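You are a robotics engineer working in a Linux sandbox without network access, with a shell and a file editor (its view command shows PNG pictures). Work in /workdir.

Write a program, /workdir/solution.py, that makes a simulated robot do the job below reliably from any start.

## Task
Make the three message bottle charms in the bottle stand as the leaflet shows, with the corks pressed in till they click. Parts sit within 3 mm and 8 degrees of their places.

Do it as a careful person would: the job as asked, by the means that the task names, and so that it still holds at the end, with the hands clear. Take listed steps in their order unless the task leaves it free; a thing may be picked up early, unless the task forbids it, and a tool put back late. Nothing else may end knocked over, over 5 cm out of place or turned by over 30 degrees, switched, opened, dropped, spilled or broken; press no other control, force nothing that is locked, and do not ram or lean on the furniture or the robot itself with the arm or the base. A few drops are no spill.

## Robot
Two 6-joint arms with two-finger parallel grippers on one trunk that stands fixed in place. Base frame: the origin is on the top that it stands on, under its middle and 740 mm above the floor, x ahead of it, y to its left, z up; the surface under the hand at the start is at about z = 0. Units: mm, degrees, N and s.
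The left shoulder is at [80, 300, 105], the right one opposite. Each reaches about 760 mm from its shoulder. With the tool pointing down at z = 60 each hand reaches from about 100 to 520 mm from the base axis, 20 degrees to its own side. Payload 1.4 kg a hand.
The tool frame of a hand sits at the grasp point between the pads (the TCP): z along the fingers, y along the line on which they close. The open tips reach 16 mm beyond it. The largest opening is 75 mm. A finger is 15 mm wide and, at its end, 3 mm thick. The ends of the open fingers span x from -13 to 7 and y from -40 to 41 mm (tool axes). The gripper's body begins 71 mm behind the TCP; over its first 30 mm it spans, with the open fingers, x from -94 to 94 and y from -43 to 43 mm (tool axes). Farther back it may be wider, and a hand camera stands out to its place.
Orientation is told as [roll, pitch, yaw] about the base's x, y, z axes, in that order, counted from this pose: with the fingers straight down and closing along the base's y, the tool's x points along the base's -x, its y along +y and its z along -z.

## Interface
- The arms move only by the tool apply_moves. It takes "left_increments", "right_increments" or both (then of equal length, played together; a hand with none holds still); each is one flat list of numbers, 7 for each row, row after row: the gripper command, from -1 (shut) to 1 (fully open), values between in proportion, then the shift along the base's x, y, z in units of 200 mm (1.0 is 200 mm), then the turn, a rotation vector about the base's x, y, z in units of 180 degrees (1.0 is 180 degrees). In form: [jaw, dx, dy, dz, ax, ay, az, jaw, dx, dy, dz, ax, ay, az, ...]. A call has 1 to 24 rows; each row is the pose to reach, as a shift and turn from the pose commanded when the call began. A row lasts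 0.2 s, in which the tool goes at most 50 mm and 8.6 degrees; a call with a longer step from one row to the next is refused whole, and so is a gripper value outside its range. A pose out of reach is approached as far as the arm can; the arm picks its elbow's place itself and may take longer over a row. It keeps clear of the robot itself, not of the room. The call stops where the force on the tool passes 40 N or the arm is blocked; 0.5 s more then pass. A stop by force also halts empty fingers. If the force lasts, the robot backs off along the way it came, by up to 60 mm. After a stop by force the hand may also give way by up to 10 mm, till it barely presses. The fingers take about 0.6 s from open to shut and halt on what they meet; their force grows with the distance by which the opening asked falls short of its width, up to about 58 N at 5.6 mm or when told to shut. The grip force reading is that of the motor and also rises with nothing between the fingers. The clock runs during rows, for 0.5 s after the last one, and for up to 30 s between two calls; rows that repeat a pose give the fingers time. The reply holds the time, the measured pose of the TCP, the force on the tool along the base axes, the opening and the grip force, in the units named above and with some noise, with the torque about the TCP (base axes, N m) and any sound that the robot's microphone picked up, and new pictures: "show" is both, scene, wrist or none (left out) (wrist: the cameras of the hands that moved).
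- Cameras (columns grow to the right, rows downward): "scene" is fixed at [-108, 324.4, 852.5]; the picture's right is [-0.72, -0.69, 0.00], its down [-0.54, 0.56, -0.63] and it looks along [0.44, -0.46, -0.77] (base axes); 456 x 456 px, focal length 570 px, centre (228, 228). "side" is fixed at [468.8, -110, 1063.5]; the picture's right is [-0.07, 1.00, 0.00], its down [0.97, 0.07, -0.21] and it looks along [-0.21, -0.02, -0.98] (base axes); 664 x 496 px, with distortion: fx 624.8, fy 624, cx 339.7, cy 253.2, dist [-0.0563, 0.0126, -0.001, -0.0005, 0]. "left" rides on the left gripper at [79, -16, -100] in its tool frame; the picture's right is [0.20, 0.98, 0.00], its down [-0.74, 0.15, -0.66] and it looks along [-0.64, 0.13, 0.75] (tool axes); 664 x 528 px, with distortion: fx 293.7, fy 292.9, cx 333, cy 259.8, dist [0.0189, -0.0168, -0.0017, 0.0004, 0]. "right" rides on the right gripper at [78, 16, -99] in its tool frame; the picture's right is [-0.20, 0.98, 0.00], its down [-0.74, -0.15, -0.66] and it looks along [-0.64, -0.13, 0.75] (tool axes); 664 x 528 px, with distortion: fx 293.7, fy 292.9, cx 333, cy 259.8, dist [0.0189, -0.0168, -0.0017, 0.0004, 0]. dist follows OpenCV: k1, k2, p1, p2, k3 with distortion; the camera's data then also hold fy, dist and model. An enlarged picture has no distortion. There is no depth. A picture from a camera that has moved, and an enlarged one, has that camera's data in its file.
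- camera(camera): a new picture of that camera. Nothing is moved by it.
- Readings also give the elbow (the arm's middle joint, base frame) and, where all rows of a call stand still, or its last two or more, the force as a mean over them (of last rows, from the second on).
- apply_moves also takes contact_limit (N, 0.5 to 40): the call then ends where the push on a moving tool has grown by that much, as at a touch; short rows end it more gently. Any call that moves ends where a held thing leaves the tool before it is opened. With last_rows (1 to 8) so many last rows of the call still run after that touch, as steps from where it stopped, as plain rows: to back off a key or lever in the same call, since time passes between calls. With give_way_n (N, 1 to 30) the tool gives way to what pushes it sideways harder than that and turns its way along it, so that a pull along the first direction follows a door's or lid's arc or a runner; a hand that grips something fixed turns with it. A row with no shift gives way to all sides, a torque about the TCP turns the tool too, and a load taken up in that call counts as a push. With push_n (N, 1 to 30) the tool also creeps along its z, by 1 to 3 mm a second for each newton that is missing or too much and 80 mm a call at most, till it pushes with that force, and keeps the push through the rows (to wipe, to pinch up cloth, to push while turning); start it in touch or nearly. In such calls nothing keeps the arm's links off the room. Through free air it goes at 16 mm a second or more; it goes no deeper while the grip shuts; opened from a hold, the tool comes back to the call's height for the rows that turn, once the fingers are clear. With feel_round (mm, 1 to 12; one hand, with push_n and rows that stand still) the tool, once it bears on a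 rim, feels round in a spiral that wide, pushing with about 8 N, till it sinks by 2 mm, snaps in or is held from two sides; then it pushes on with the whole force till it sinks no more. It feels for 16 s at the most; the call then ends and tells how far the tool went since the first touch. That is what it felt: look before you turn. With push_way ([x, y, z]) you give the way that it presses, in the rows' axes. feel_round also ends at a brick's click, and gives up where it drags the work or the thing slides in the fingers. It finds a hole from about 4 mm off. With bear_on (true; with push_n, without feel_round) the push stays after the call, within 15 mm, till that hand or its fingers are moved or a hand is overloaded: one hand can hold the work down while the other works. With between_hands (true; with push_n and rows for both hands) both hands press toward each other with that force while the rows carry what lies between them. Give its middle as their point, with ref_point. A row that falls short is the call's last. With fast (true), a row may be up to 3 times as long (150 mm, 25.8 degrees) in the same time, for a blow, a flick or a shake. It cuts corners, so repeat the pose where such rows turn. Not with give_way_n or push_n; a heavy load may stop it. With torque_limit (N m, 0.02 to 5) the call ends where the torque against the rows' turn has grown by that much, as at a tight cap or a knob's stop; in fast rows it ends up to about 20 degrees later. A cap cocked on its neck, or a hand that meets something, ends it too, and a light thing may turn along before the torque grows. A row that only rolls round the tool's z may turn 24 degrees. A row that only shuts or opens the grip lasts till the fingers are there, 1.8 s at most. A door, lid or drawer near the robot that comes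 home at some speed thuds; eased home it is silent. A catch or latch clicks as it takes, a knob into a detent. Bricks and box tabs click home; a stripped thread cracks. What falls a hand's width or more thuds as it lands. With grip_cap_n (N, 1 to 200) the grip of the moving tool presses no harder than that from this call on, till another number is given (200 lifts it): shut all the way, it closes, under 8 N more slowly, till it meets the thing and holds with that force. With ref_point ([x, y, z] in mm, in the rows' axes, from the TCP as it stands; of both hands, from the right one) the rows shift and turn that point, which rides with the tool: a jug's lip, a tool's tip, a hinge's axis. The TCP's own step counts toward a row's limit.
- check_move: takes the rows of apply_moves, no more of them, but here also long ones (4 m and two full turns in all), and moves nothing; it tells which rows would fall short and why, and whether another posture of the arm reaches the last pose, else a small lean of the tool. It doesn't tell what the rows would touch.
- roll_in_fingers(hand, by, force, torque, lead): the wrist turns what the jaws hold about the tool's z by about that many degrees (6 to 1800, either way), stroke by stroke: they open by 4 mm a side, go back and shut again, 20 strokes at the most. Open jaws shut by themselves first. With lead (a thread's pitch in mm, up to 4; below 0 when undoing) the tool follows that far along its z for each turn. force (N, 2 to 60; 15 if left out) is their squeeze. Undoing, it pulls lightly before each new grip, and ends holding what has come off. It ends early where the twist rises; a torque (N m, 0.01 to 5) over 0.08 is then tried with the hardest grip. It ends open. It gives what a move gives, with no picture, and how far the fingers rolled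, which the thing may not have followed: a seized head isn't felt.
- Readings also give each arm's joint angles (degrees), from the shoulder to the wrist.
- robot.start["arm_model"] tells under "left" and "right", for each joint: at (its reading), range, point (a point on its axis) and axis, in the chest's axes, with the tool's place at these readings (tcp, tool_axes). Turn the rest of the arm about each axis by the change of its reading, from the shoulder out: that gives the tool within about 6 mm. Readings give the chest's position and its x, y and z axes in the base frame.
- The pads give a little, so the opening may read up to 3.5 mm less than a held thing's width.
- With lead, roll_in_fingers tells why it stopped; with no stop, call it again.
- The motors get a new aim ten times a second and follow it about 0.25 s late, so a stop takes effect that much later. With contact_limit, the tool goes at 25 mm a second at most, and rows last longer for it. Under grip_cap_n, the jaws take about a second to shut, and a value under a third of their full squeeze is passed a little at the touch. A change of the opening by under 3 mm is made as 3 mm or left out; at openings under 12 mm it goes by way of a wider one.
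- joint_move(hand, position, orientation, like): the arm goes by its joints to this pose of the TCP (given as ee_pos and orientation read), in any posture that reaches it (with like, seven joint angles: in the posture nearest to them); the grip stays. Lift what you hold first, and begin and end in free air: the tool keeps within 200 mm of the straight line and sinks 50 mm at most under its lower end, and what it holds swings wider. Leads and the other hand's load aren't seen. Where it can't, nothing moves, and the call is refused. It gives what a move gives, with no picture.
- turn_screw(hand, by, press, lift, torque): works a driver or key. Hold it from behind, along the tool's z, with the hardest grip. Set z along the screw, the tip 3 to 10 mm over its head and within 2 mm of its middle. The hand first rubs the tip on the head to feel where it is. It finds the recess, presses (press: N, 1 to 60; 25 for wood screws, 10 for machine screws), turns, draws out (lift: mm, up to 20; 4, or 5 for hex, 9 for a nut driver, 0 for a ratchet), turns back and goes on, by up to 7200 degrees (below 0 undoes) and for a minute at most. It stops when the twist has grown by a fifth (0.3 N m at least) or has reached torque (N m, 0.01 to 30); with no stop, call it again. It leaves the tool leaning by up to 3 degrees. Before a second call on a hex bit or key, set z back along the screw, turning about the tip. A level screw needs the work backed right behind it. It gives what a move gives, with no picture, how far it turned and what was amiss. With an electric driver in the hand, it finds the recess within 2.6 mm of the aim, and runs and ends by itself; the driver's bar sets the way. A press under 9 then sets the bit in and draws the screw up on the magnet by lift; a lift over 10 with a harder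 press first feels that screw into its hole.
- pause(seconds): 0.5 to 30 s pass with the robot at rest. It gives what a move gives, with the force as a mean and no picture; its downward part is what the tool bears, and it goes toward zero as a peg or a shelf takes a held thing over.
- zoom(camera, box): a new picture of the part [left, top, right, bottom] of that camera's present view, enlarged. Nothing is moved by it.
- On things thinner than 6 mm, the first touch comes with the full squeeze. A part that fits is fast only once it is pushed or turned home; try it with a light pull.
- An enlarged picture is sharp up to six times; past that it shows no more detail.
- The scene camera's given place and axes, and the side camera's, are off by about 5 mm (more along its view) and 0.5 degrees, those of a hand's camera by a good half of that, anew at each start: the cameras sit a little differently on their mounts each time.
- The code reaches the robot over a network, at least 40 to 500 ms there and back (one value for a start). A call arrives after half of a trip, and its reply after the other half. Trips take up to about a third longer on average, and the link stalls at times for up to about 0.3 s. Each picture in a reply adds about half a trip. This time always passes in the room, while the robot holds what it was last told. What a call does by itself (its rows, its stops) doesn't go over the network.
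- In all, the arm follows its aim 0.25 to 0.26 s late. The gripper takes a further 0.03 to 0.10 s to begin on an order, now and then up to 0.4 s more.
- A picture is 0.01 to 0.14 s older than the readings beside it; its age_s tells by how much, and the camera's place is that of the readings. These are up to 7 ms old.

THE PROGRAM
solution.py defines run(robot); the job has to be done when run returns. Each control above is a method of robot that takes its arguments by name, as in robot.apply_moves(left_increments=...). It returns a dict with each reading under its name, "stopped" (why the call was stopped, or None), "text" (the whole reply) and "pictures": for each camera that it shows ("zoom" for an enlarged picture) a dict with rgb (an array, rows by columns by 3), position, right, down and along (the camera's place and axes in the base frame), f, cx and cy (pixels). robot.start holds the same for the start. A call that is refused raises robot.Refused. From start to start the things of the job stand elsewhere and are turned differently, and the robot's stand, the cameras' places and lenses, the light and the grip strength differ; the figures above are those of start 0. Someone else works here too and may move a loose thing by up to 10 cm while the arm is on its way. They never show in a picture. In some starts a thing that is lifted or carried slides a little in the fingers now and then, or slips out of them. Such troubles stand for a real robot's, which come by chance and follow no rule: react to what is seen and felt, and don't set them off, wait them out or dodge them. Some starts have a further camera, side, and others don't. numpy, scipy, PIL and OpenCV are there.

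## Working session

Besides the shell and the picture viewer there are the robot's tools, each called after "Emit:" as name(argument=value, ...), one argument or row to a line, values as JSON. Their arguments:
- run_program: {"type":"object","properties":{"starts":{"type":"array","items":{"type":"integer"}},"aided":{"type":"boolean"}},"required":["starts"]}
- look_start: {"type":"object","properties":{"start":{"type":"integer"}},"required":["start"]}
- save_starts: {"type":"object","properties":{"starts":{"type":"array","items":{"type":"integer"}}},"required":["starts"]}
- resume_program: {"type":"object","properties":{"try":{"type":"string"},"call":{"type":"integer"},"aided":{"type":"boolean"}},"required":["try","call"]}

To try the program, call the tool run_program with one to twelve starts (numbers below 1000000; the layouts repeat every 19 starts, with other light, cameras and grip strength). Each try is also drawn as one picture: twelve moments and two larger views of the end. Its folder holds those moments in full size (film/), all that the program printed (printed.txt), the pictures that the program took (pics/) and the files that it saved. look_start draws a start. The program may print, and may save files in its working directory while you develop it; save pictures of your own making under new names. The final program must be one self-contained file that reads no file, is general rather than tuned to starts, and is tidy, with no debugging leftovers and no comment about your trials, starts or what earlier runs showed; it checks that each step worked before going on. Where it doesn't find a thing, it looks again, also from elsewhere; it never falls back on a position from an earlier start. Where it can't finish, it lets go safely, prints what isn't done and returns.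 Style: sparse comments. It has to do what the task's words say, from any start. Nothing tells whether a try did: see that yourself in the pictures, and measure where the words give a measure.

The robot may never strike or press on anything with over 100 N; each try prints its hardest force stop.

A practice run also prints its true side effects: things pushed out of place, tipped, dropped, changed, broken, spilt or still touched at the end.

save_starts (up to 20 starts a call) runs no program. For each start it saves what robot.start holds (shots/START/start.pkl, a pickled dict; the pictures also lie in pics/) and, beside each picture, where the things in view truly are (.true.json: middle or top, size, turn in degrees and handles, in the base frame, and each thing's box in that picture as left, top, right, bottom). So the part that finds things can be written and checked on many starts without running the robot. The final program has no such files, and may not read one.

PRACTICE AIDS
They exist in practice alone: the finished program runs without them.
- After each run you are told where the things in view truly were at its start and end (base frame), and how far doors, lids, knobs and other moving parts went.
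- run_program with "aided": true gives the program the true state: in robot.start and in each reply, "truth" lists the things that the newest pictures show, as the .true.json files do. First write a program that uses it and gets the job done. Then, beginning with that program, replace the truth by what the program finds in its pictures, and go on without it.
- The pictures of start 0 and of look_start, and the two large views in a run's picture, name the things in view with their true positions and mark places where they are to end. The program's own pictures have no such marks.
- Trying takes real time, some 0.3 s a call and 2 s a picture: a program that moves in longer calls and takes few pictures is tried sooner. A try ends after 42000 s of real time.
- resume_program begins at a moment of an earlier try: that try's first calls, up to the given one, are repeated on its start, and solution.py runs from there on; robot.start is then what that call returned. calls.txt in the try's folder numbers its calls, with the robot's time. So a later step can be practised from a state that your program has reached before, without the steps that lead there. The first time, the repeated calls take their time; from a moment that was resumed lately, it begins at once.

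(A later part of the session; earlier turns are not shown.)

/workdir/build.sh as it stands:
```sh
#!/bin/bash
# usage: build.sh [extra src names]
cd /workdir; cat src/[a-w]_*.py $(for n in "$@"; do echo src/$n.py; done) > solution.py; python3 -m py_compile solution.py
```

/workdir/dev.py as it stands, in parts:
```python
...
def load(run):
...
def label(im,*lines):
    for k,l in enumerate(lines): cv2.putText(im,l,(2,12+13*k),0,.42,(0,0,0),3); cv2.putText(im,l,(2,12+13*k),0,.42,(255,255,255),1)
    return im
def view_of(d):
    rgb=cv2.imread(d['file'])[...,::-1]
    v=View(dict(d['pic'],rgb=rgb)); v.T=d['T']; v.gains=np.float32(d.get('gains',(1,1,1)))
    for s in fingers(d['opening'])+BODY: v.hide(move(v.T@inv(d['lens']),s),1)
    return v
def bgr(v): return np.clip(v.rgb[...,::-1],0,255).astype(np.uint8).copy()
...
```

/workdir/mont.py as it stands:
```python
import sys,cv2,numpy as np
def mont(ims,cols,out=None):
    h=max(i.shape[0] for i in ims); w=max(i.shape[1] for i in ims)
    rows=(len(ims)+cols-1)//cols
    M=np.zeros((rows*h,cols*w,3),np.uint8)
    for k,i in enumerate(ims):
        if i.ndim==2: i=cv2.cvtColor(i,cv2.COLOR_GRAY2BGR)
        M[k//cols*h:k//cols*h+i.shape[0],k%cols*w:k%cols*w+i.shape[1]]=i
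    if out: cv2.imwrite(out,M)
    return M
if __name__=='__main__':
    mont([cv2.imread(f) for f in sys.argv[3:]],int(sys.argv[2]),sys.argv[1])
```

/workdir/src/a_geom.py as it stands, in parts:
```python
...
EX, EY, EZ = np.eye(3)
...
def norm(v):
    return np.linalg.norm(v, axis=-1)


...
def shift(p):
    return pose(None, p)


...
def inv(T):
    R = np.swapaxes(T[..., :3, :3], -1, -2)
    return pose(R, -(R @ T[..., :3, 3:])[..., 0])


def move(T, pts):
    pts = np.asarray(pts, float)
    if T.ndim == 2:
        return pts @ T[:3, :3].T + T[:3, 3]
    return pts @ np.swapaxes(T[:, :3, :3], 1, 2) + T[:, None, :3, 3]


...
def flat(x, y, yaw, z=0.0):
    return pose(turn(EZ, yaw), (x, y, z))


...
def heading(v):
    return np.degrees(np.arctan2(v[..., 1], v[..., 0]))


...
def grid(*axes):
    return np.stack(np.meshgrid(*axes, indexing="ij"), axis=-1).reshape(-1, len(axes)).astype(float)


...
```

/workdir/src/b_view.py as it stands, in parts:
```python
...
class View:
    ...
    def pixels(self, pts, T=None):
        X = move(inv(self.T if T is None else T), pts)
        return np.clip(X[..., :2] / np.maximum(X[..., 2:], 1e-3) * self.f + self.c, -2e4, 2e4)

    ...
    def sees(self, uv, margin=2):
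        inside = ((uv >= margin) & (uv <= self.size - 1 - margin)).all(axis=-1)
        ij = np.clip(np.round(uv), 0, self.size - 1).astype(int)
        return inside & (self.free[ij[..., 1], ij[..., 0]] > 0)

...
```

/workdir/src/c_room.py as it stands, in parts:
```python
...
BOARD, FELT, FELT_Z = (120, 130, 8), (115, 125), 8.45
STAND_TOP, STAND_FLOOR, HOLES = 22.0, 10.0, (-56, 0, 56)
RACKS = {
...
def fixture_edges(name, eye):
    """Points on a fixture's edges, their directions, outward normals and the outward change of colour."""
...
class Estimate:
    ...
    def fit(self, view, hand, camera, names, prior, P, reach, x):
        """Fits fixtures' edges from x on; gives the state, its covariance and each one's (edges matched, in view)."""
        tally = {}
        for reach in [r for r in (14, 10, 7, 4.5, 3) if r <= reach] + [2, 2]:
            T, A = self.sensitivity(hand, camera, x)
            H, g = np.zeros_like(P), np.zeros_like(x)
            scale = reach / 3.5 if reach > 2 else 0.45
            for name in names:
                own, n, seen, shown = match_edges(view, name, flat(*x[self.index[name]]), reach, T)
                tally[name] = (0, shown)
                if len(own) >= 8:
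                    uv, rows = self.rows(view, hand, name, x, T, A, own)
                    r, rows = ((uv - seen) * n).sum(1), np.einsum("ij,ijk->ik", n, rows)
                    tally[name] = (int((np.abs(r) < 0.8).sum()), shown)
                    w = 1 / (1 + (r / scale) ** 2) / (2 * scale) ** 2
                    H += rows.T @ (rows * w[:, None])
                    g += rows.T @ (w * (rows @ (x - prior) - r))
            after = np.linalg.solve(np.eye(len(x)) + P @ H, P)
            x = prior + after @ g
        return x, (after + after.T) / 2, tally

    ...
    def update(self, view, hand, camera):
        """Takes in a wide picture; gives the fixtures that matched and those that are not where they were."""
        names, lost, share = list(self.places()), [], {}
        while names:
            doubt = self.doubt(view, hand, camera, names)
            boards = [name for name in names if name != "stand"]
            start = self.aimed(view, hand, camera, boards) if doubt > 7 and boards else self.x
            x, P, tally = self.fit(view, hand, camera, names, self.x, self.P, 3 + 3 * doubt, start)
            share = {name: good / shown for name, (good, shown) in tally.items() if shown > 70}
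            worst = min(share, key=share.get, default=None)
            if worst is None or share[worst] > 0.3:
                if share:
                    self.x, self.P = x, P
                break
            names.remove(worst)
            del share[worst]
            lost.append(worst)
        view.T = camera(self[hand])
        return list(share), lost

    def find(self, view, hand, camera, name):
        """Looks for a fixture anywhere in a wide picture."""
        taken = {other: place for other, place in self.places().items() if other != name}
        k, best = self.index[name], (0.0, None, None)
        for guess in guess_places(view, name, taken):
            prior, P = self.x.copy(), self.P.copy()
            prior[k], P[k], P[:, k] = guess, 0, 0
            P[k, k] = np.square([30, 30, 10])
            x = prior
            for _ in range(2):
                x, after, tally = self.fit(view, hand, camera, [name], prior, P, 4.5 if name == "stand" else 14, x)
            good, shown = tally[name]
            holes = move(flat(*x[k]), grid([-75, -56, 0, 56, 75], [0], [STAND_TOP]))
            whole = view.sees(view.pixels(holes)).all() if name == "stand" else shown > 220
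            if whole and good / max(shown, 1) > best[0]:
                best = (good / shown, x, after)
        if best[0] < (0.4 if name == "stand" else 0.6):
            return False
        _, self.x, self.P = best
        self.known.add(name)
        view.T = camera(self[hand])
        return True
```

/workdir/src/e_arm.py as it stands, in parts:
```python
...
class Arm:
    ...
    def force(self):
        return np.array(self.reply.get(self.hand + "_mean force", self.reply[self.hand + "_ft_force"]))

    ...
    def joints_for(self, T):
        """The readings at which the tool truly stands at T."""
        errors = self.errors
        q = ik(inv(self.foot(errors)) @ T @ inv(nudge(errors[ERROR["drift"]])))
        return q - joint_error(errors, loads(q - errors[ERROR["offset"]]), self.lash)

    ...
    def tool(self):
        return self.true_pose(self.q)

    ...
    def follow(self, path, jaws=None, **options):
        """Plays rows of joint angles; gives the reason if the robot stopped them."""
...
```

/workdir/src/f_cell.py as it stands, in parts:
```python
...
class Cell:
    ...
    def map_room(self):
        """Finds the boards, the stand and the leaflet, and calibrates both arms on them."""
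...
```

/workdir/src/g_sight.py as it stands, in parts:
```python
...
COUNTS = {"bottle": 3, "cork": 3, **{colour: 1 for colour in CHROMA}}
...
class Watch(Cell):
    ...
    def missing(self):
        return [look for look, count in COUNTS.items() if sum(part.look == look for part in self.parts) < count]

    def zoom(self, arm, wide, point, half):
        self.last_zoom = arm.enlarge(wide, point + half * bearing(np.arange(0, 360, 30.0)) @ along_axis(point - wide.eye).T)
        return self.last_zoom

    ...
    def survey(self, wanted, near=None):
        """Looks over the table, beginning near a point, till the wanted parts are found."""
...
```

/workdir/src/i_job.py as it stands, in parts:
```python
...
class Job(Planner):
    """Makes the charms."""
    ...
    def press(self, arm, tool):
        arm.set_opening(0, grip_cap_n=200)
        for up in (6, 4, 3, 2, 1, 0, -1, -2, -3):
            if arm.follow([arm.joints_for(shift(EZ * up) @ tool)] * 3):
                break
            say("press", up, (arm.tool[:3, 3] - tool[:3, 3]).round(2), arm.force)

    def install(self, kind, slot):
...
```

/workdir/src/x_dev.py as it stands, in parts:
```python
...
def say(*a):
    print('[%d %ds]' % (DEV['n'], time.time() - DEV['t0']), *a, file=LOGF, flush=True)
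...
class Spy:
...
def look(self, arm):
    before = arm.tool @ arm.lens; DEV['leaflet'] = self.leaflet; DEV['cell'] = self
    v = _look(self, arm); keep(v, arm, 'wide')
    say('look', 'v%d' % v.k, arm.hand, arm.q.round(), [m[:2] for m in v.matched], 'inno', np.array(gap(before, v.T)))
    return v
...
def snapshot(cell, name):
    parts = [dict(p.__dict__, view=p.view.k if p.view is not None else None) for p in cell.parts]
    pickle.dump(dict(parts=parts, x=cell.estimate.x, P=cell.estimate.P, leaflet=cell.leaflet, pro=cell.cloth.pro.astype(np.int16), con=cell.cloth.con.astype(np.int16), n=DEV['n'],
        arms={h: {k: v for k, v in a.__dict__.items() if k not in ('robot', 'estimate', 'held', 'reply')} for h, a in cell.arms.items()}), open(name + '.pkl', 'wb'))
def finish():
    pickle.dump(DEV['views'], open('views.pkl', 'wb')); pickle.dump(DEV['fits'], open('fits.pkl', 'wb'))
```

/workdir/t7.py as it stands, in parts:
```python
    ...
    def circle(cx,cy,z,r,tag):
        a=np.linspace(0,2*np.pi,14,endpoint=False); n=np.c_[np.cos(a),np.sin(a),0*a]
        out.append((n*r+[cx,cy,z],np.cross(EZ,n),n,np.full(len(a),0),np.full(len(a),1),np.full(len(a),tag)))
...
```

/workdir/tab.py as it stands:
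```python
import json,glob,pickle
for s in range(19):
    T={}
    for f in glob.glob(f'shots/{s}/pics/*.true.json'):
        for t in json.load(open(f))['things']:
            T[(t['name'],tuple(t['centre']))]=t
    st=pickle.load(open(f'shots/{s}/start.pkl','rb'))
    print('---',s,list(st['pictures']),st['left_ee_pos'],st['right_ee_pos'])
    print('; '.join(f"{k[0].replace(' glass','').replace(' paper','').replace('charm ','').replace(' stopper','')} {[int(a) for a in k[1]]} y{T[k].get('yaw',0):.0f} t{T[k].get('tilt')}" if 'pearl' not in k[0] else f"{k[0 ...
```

```bash
cd /workdir; cat > t23.py <<'E'
from dev import *
run=sys.argv[1]
V=load(run)
for k,d in enumerate(V):
    if d['tag']=='wide':
        print(k,d['hand'],{n[:2]:np.r_[P[:2,3],heading(P[:3,0])].round(1).tolist() for n,P in d['places'].items()})
for t in V[-1]['things']: 
    if 'board' in t['name'] or 'stand' in t['name']: print(t['name'],t['centre'],t.get('yaw'))
ims=[]
for k in map(int,sys.argv[2:]):
    d=V[k]; v=view_of(d); im=bgr(v)
    for n,P in d['places'].items():
        own=fixture_edges(n,move(inv(P),v.eye))[0]
        for a in v.pixels(move(P,own)): cv2.circle(im,tuple(np.round(a*8).astype(int).tolist()),5,(0,0,255),-1,cv2.LINE_AA,3)
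    ims.append(label(im,str(k)))
if ims: mont(ims,3,'v/a.png')
E
python3 t23.py 013_start21 0 1 2 3 9 21
```

```text
0 right {'sc': [354.4, -441.5, -86.8], 'st': [309.6, -241.7, -87.6]}
1 right {'bo': [319.5, 68.7, -88.4], 'sc': [353.1, -434.7, -87.3], 'st': [309.8, -234.5, -88.0]}
2 right {'bo': [331.7, 61.4, -90.3], 'sc': [347.1, -444.7, -89.5], 'st': [311.7, -242.2, -90.2]}
3 right {'bo': [334.8, 60.6, -90.9], 'sc': [345.0, -449.1, -90.2], 'st': [311.8, -245.9, -90.8]}
4 right {'bo': [334.8, 60.6, -90.9], 'sc': [345.0, -449.1, -90.2], 'st': [311.8, -245.9, -90.8]}
5 left {'bo': [335.7, 62.5, -90.7], 'sc': [347.9, -447.2, -90.0], 'st': [313.9, -244.1, -90.6]}
6 left {'bo': [338.6, 61.7, -90.9], 'sc': [348.4, -448.0, -90.3], 'st': [315.3, -244.8, -90.9]}
7 left {'bo': [339.5, 59.5, -90.9], 'sc': [349.5, -450.3, -90.2], 'st': [316.4, -247.1, -90.8]}
8 left {'bo': [339.2, 60.9, -91.0], 'sc': [348.5, -449.0, -90.3], 'st': [315.6, -245.6, -90.9]}
9 right {'bo': [340.1, 60.3, -91.1], 'sc': [355.9, -451.7, -90.4], 'st': [316.2, -246.6, -91.0]}
18 right {'bo': [340.4, 60.5, -91.1], 'sc': [355.1, -452.5, -90.4], 'st': [316.4, -246.8, -91.0]}
21 right {'bo': [340.3, 60.5, -91.0], 'sc': [354.7, -452.5, -90.4], 'st': [321.7, -198.1, -91.1]}
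26 left {'bo': [340.2, 60.7, -91.0], 'sc': [354.5, -452.3, -90.4], 'st': [316.7, -202.5, -90.9]}
31 left {'bo': [340.2, 61.0, -91.1], 'sc': [353.9, -452.0, -90.4], 'st': [316.3, -202.1, -91.0]}
32 right {'bo': [341.1, 60.0, -91.3], 'sc': [350.2, -452.8, -90.7], 'st': [316.1, -203.2, -91.1]}
34 right {'bo': [341.6, 59.2, -91.6], 'sc': [348.3, -453.7, -90.9], 'st': [315.5, -203.9, -91.4]}
scroll board [353.0, -455.0, 9.0] -89.0
bottle stand [317.0, -197.0, 11.0] -90.0
bottle board [336.0, 67.0, 10.0] -90.0
```

View /workdir/v/a.png

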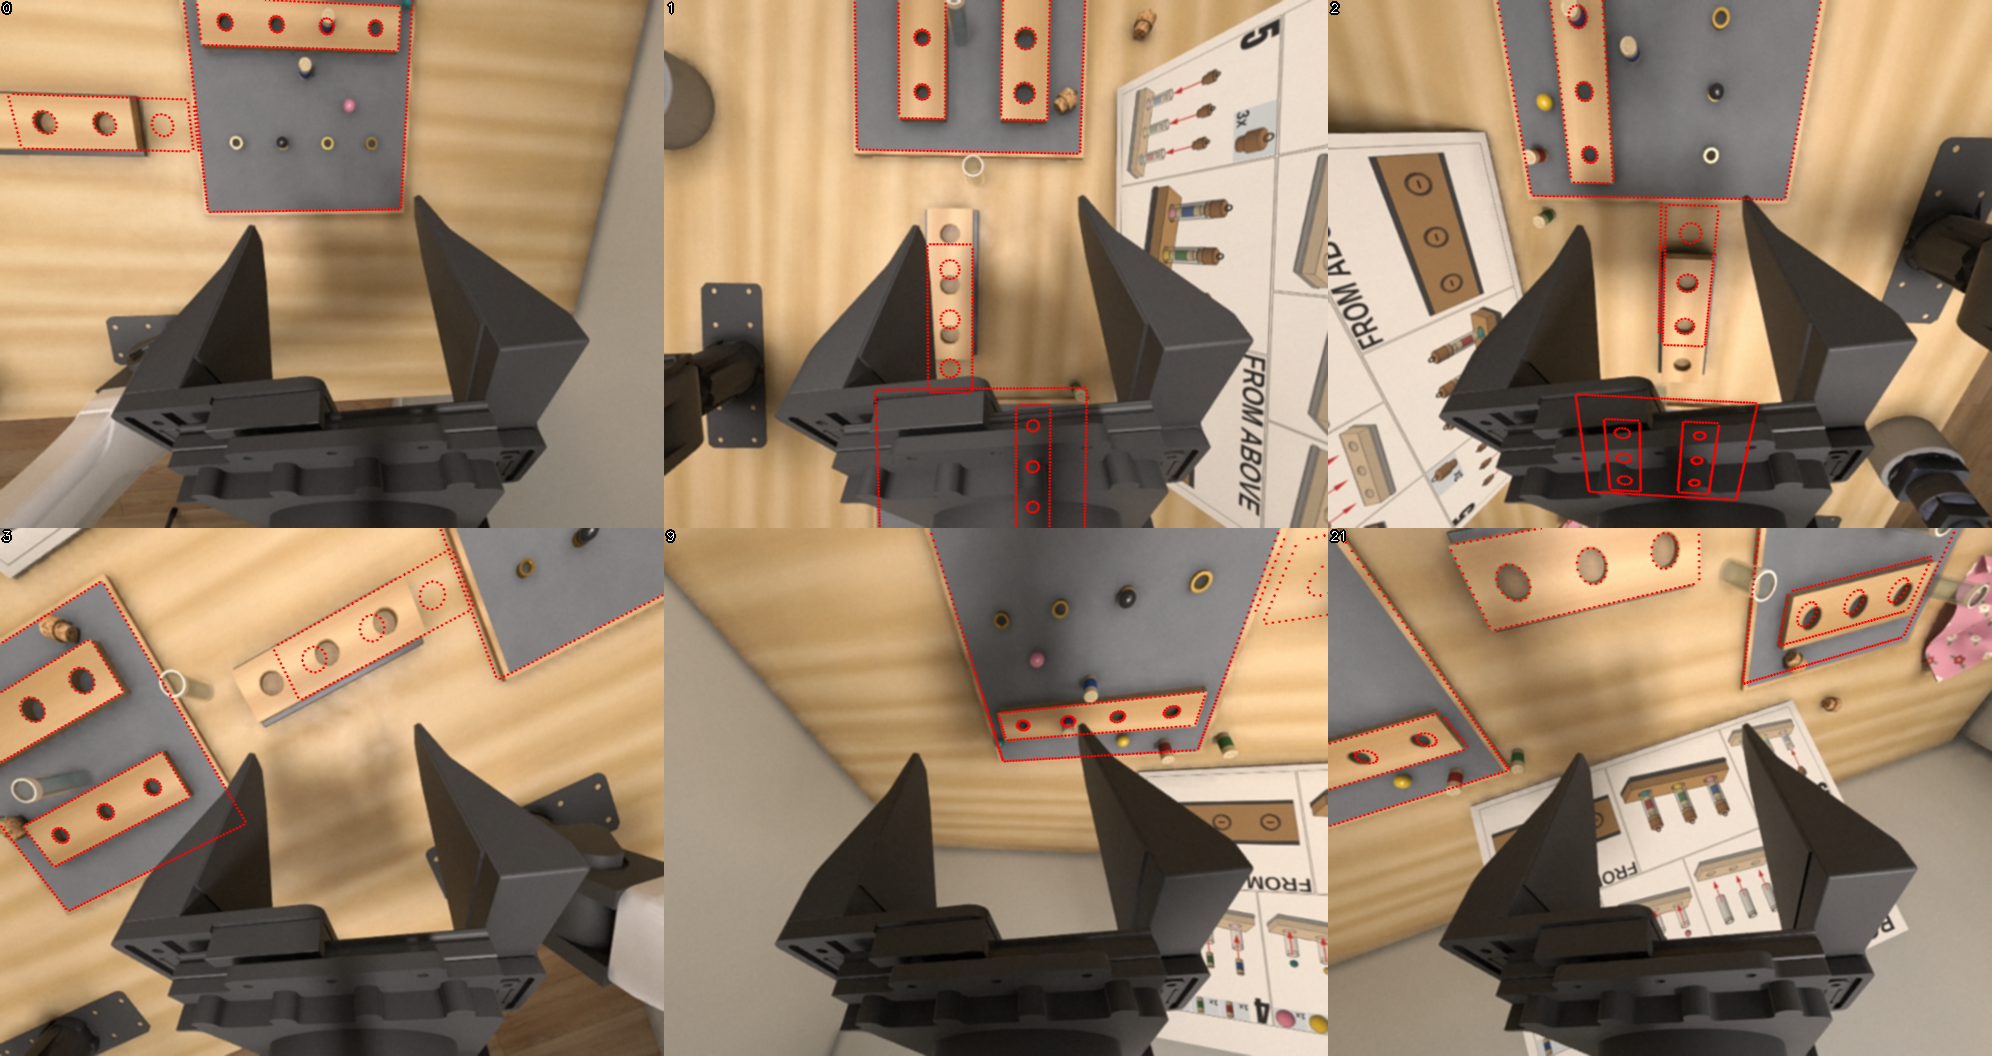

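```bash
cd /workdir; mkdir -p bak; cp -r src bak/c4a; python3 - <<'E'
import re
p='src/c_room.py'; s=open(p).read()
s=s.replace("STAND_TOP, STAND_FLOOR, HOLES = 22.0, 10.0,","STAND_TOP, STAND_FLOOR, HOLES = 22.0, 12.0,")
s=s.replace('''"""Fits fixtures' edges from x on; gives the state, its covariance and each one's (edges matched, in view)."""''','''"""Fits fixtures' edges from x on; gives the state, its covariance and each one's (points matched, number in view)."""''')
s=s.replace("tally[name] = (0, shown)","tally[name] = (own[:0], shown)")
s=s.replace("tally[name] = (int((np.abs(r) < 0.8).sum()), shown)","tally[name] = (own[np.abs(r) < 0.8], shown)")
s=s.replace("share = {name: good / shown for name,","share = {name: len(good) / shown for name,")
s=s.replace('''            holes = move(flat(*x[k]), grid([-75, -56, 0, 56, 75], [0], [STAND_TOP]))
            whole = view.sees(view.pixels(holes)).all() if name == "stand" else shown > 220
            if whole and good / max(shown, 1) > best[0]:
                best = (good / shown, x, after)
''','''            whole = shown > 220
            if name == "stand":
                whole = all((norm(good - (hole, 0, STAND_TOP)) < 12).sum() >= 7 for hole in HOLES)
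            if whole and len(good) / max(shown, 1) > best[0]:
                best = (len(good) / shown, x, after)
''')
open(p,'w').write(s)
p='src/i_job.py'; s=open(p).read()
s=s.replace('''        for up in (6, 4, 3, 2, 1, 0, -1, -2, -3):
            if arm.follow([arm.joints_for(shift(EZ * up) @ tool)] * 3):
                break
            say("press", up, (arm.tool[:3, 3] - tool[:3, 3]).round(2), arm.force)
''','''        for up in (8, 6, 4, 3, 2, 1, 0, -1, -2, -4, -6, -8, -10, -12):
            if arm.follow([arm.joints_for(shift(EZ * up + arm.lead) @ tool)] * 3):
                break
            say("press", up, (arm.tool[:3, 3] - tool[:3, 3]).round(2), arm.force)
            if "click" in arm.reply["text"] or arm.force[2] > 33:
                say(arm.reply)
                break
        self.zoom(arm, self.look(arm), tool[:3, 3], 30)
''')
open(p,'w').write(s)
E
cat > src/x_exp.py <<'E'

def run(robot):
    robot=Spy(robot)
    try:
        cell=Job(robot); cell.map_room()
        cell.survey(COUNTS)
        say('missing',cell.missing()); snapshot(cell,'state')
        for kind in ('bottle','pearl','scroll','cork'):
            for slot in (1,):
                try:
                    cell.install(kind,slot); say('DONE',kind,slot); snapshot(cell,'s_%s%d'%(kind,slot))
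                except Trouble as e:
                    say('TROUBLE',e); print('TROUBLE',e)
                    if any(a.held for a in cell.arms.values()) or kind=='bottle': raise
    except Exception:
        say(traceback.format_exc()); print('CRASH')
    finish()
E
./build.sh x_dev x_exp; python3 tab.py 2>/dev/null | head -60
```

```text
--- 0 ['scene', 'right', 'left', 'side'] [397.4, 297.3, 112.4] [276.1, -456.5, 118.0]
black [309, -438, 18]; blue scroll [360, -462, 23] y-90 t0; bottle [331, 110, 37] y0 t0; bottle [331, 181, 37] y-79 t0; bottle [416, 93, 37] y-47 t0; cork [321, -46, 18] y30 t90; cork [391, -34, 18] y21 t90; cork [410, 163, 18] y0 t90; floral fabric [387, 330, 24] y0 tNone; green scroll [477, -412, 23] y-156 t0; pink [470, -383, 15]; purple scroll [419, -487, 23] y-90 t0; red scroll [373, -517, 23] y-116 t0; scroll board [359, -462, 9] y-90 t0; teal [389, -444, 15]; yellow [403, -343, 15]
--- 1 ['scene', 'right', 'left', 'side'] [397.1, 297.5, 110.8] [397.5, -297.4, 119.3]
black [307, -427, 18]; blue scroll [459, -435, 23] y66 t0; bottle stand [317, -197, 11] y-90 t0; bottle [326, 144, 37] y7 t0; bottle [341, 29, 37] y99 t0; bottle [451, -36, 37] y164 t0; cork [378, 66, 18] y-178 t90; cork [404, 143, 18] y-83 t90; cork [476, 215, 10] y-91 t90; floral fabric [387, 330, 23] y0 tNone; green scroll [388, -456, 23] y-97 t0; pink [363, -413, 15]; red scroll [467, -375, 23] y155 t0; scroll board [357, -452, 9] y-90 t0; teal [389, -365, 15]; yellow [349, -319, 7]
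--- 2 ['scene', 'right', 'left', 'side'] [395.2, 297.0, 114.1] [262.4, -474.4, 119.8]
black [303, -430, 18]; blue scroll [372, -457, 23] y-111 t0; bottle [326, 74, 37] y-165 t0; bottle [344, -77, 29] y-30 t0; bottle [395, 163, 37] y124 t0; cork [316, 160, 18] y-78 t90; cork [442, 5, 18] y-48 t90; cork [527, 93, 10] y157 t90; floral fabric [387, 330, 24] y0 tNone; green scroll [463, -318, 15] y128 t0; pink [342, -504, 15]; purple scroll [413, -479, 23] y-89 t0; red scroll [459, -378, 23] y135 t0; scroll board [353, -455, 9] y-89 t0; teal [441, -563, 15]; yellow [449, -421, 15]
--- 3 ['scene', 'right', 'left', 'side'] [398.0, 296.9, 113.3] [398.1, -297.4, 120.2]
blue scroll [334, -604, 23] y-9 t0; bottle leaflet [578, -278, 133] y-91 t0; bottle stand [267, -247, 11] y-90 t0; bottle [303, -101, 37] y3 t0; bottle [375, 143, 29] y99 t0; bottle [406, 96, 37] y16 t0; cork [252, -97, 18] y3 t90; cork [323, 118, 18] y-52 t90; cork [454, 86, 10] y45 t90; floral fabric [337, 280, 24] y0 tNone; green scroll [409, -405, 23] y-129 t0; pink [311, -494, 15]; purple scroll [373, -537, 23] y-82 t0; red scroll [400, -469, 23] y-69 t0; teal [293, -405, 15]; yellow [417, -532, 15]
--- 4 ['scene', 'right', 'left', 'side'] [397.6, 296.8, 112.6] [397.8, -296.9, 119.6]
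black [310, -445, 18]; blue scroll [340, -400, 23] y4 t0; bottle leaflet [624, -231, 133] y-92 t0; bottle stand [317, -197, 11] y-90 t0; bottle [294, -38, 37] y78 t0; bottle [313, 160, 37] y76 t0; bottle [366, 124, 37] y-101 t0; cork [347, 32, 18] y-150 t90; cork [470, 87, 18] y-85 t90; cork [476, -9, 18] y-70 t90; floral fabric [387, 330, 24] y0 tNone; green scroll [323, -571, 23] y61 t0; pink [349, -505, 15]; red scroll [361, -360, 23] y-134 t0; scroll board [356, -477, 9] y-99 t0; yellow [450, -580, 15]
--- 5 ['scene', 'right', 'left', 'side'] [398.7, 296.8, 118.2] [210.4, -515.8, 120.1]
black [222, -535, 18]; blue scroll [377, -558, 23] y-45 t0; bottle [240, -113, 37] y86 t0; bottle [349, -51, 37] y87 t0; bottle [396, 0, 10] y86 t90; cork [239, 119, 10] y-96 t90; cork [268, -153, 18] y166 t90; cork [335, 2, 18] y-62 t90; floral fabric [287, 230, 24] y0 tNone; green scroll [247, -417, 15] y69 t0; pink [395, -498, 15]; purple scroll [332, -584, 23] y-90 t0; red scroll [393, -615, 23] y12 t0; scroll board [272, -560, 9] y-90 t0; teal [390, -663, 15]; yellow [325, -677, 15]
--- 6 ['scene', 'right', 'left', 'side'] [397.9, 296.7, 114.1] [397.9, -297.3, 121.1]
blue scroll [264, -578, 23] y-159 t0; bottle leaflet [528, -257, 133] y-91 t0; bottle stand [217, -197, 11] y-90 t0; bottle [231, -76, 37] y50 t0; bottle [265, -27, 37] y-180 t0; bottle [387, 68, 37] y126 t0; cork [257, 140, 18] y-161 t90; cork [302, 146, 18] y-93 t90; cork [350, 202, 10] y87 t90; floral fabric [287, 330, 24] y0 tNone; green scroll [346, -479, 23] y-160 t0; pink [372, -318, 7]; purple scroll [317, -492, 23] y-91 t0; red scroll [242, -501, 23] y-178 t0; teal [224, -361, 15]; yellow [363, -383, 15]
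--- 7 ['scene', 'right', 'left', 'side'] [396.9, 296.8, 112.3] [279.8, -452.0, 118.6]
black [313, -425, 18]; blue scroll [447, -569, 23] y73 t0; bottle [348, 167, 37] y72 t0; bottle [382, 68, 37] y52 t0; bottle [405, 175, 37] y161 t0; cork [468, 203, 14] y66 t0; cork [472, -11, 18] y-131 t90; cork [482, 84, 18] y-129 t90; floral fabric [387, 330, 24] y0 tNone; green scroll [351, -379, 23] y158 t0; pink [448, -476, 15]; purple scroll [419, -481, 23] y-93 t0; red scroll [302, -540, 23] y156 t0; scroll board [361, -453, 9] y-93 t0; teal [450, -422, 15]; yellow [355, -550, 15]
--- 8 ['scene', 'right', 'left', 'side'] [397.3, 296.9, 123.8] [397.6, -297.3, 120.9]
black [307, -427, 18]; blue scroll [450, -416, 23] y-54 t0; bottle stand [317, -197, 11] y-90 t0; bottle [353, 33, 37] y103 t0; bottle [368, 173, 37] y60 t0; bottle [532, 105, 10] y84 t90; cork [316, -43, 18] y-93 t90; cork [370, -37, 18] y35 t90; cork [478, 21, 18] y164 t90; floral fabric [387, 330, 24] y0 tNone; green scroll [499, -581, 15] y-15 t0; pink [464, -457, 15]; red scroll [446, -362, 23] y32 t0; scroll board [357, -452, 9] y-90 t0; teal [486, -370, 15]; yellow [442, -319, 7]
--- 9 ['scene', 'right', 'left', 'side'] [397.0, 296.7, 113.4] [398.3, -297.5, 120.2]
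blue scroll [388, -671, 23] y153 t0; bottle leaflet [527, -297, 133] y-90 t0; bottle stand [217, -297, 11] y-90 t0; bottle [246, 91, 37] y58 t0; bottle [317, -175, 29] y-131 t0; bottle [375, -175, 29] y145 t0; cork [238, 37, 18] y96 t90; cork [341, -59, 18] y138 t90; cork [345, 12, 18] y-64 t90; floral fabric [287, 230, 24] y0 tNone; green scroll [271, -663, 23] y152 t0; pink [376, -594, 15]; red scroll [295, -461, 23] y12 t0; scroll board [274, -557, 9] y-90 t0; teal [297, -615, 15]; yellow [312, -672, 15]
--- 10 ['scene', 'right', 'left', 'side'] [397.1, 296.9, 105.0] [211.7, -517.1, 120.4]
black [257, -527, 18]; blue scroll [316, -445, 23] y-24 t0; bottle [321, 33, 37] y167 t0; bottle [454, -75, 22] y78 t62; bottle [471, -46, 10] y79 t90; cork [263, -139, 18] y26 t90; cork [419, -13, 18] y-53 t90; cork [465, -197, 10] y137 t90; floral fabric [337, 230, 24] y0 tNone; green scroll [447, -674, 15] y30 t0; pink [399, -593, 15]; purple scroll [367, -577, 23] y-90 t0; red scroll [309, -569, 23] y143 t0; scroll board [307, -552, 9] y-90 t0; teal [268, -447, 15]; yellow [316, -485, 15]
--- 11 ['scene', 'right', 'left', 'side'] [397.6, 297.0, 107.8] [163.4, -538.2, 118.9]
black [257, -527, 18]; blue scroll [410, -665, 23] y-50 t0; bottle [296, -5, 37] y36 t0; bottle [306, 77, 37] y47 t0; bottle [383, 91, 29] y73 t0; cork [255, -143, 18] y89 t90; cork [368, -151, 18] y-15 t90; cork [458, -146, 11] y-27 t139; floral fabric [337, 230, 24] y0 tNone; green scroll [450, -518, 15] y24 t0; pink [444, -646, 7]; purple scroll [367, -577, 23] y-90 t0; red scroll [383, -434, 23] y-78 t0; scroll board [307, -552, 9] y-90 t0; teal [338, -583, 15]; yellow [305, -559, 15]
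--- 12 ['scene', 'right', 'left', 'side'] [397.1, 297.1, 112.6] [263.5, -471.8, 118.5]
black [299, -419, 18]; blue scroll [331, -385, 23] y23 t0; bottle [325, -50, 37] y-59 t0; bottle [433, -44, 37] y-27 t0; bottle [522, 102, 10] y86 t90; cork [355, 144, 18] y-53 t90; cork [418, 179, 18] y-114 t90; cork [462, 77, 18] y-99 t90; floral fabric [387, 330, 24] y0 tNone; green scroll [337, -347, 23] y-164 t0; pink [352, -471, 15]; purple scroll [408, -470, 23] y-91 t0; red scroll [435, -473, 23] y-140 t0; scroll board [348, -444, 9] y-91 t0; teal [418, -553, 15]; yellow [493, -501, 7]
--- 13 ['scene', 'right', 'left', 'side'] [398.2, 296.9, 122.3] [397.7, -297.0, 120.4]
blue scroll [271, -566, 23] y58 t0; bottle leaflet [521, -321, 133] y-91 t0; bottle stand [217, -247, 11] y-90 t0; bottle [262, 120, 37] y-113 t0; bottle [382, 181, 10] y179 t89; bottle [420, -13, 10] y89 t90; cork [209, 125, 18] y39 t90; cork [402, 86, 10] y-101 t90; cork [466, -57, 10] y8 t90; floral fabric [288, 280, 22] y0 tNone; green scroll [225, -415, 23] y165 t0; pink [223, -369, 7]; purple scroll [317, -527, 23] y-90 t0; red scroll [237, -494, 23] y-18 t0; teal [240, -571, 15]; yellow [288, -461, 15]
--- 14 ['scene', 'right', 'left', 'side'] [397.0, 297.1, 113.6] [204.3, -520.7, 120.6]
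black [207, -527, 18]; blue scroll [289, -589, 23] y-18 t0; bottle [349, 136, 10] y169 t90; bottle [374, -101, 37] y17 t0; bottle [417, -26, 10] y-88 t90; cork [238, -203, 10] y-91 t90; cork [340, -233, 10] y-78 t90; cork [459, 58, 10] y10 t90; floral fabric [287, 230, 23] y0 tNone; green scroll [351, -513, 23] y6 t0; pink [192, -452, 15]; purple scroll [317, -577, 23] y-90 t0; red scroll [379, -535, 23] y-84 t0; scroll board [257, -552, 9] y-90 t0; teal [257, -485, 15]; yellow [347, -644, 15]
--- 15 ['scene', 'right', 'left', 'side'] [397.7, 296.6, 123.8] [397.4, -296.9, 121.1]
black [307, -427, 18]; blue scroll [394, -313, 6] y0 t90; bottle stand [317, -197, 11] y-90 t0; bottle [329, 154, 37] y102 t0; bottle [339, 20, 37] y148 t0; bottle [518, 112, 10] y90 t90; cork [345, 85, 18] y-120 t90; cork [483, 138, 10] y112 t90; cork [496, 45, 10] y26 t90; floral fabric [387, 330, 24] y0 tNone; green scroll [370, -379, 23] y45 t0; pink [398, -587, 7]; red scroll [329, -344, 23] y-27 t0; scroll board [357, -452, 9] y-90 t0; teal [454, -404, 15]; yellow [372, -505, 15]
--- 16 ['scene', 'right', 'left', 'side'] [396.1, 297.3, 113.7] [277.2, -456.2, 119.3]
black [293, -407, 18]; blue scroll [324, -487, 23] y-176 t0; bottle board [363, 47, 10] y-91 t0; bottle [320, 192, 29] y-21 t0; bottle [328, -59, 37] y165 t0; bottle [539, 150, 10] y-89 t90; cork [382, -10, 18] y129 t90; cork [472, 77, 18] y-1 t90; cork [539, 78, 10] y-136 t90; floral fabric [387, 330, 24] y0 tNone; green scroll [346, -390, 23] y-26 t0; pink [354, -515, 15]; purple scroll [404, -455, 23] y-89 t0; red scroll [467, -339, 23] y36 t0; scroll board [343, -431, 9] y-89 t0; teal [433, -525, 15]
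--- 17 ['scene', 'right', 'left', 'side'] [396.8, 297.0, 112.4] [249.2, -485.9, 118.5]
black [307, -427, 18]; blue scroll [478, -372, 23] y0 t0; bottle [455, 70, 37] y-106 t0; bottle [456, -15, 37] y95 t0; bottle [500, -47, 10] y90 t90; cork [335, -62, 18] y96 t90; cork [350, 33, 18] y39 t90; cork [414, -74, 18] y-145 t90; floral fabric [387, 330, 24] y0 tNone; green scroll [386, -621, 15] y116 t0; pink [449, -587, 7]; purple scroll [417, -477, 23] y-90 t0; red scroll [496, -477, 15] y129 t0; scroll board [357, -452, 9] y-90 t0; teal [367, -351, 15]; yellow [466, -548, 15]
--- 18 ['scene', 'right', 'left', 'side'] [396.8, 297.0, 107.8] [398.6, -296.9, 118.6]
blue scroll [393, -374, 15] y6 t0; bottle leaflet [523, -307, 133] y-92 t0; bottle stand [217, -247, 11] y-90 t0; bottle [274, -93, 37] y88 t0; bottle [335, -146, 10] y178 t90; bottle [382, 102, 10] y-100 t90; cork [205, -96, 18] y90 t90; cork [235, -18, 18] y19 t90; cork [359, 55, 11] y4 t112; floral fabric [287, 280, 24] y0 tNone; green scroll [375, -635, 15] y-71 t0; pink [202, -394, 15]; purple scroll [317, -527, 23] y-90 t0; red scroll [319, -636, 15] y142 t0; teal [238, -637, 7]; yellow [255, -569, 15]
```

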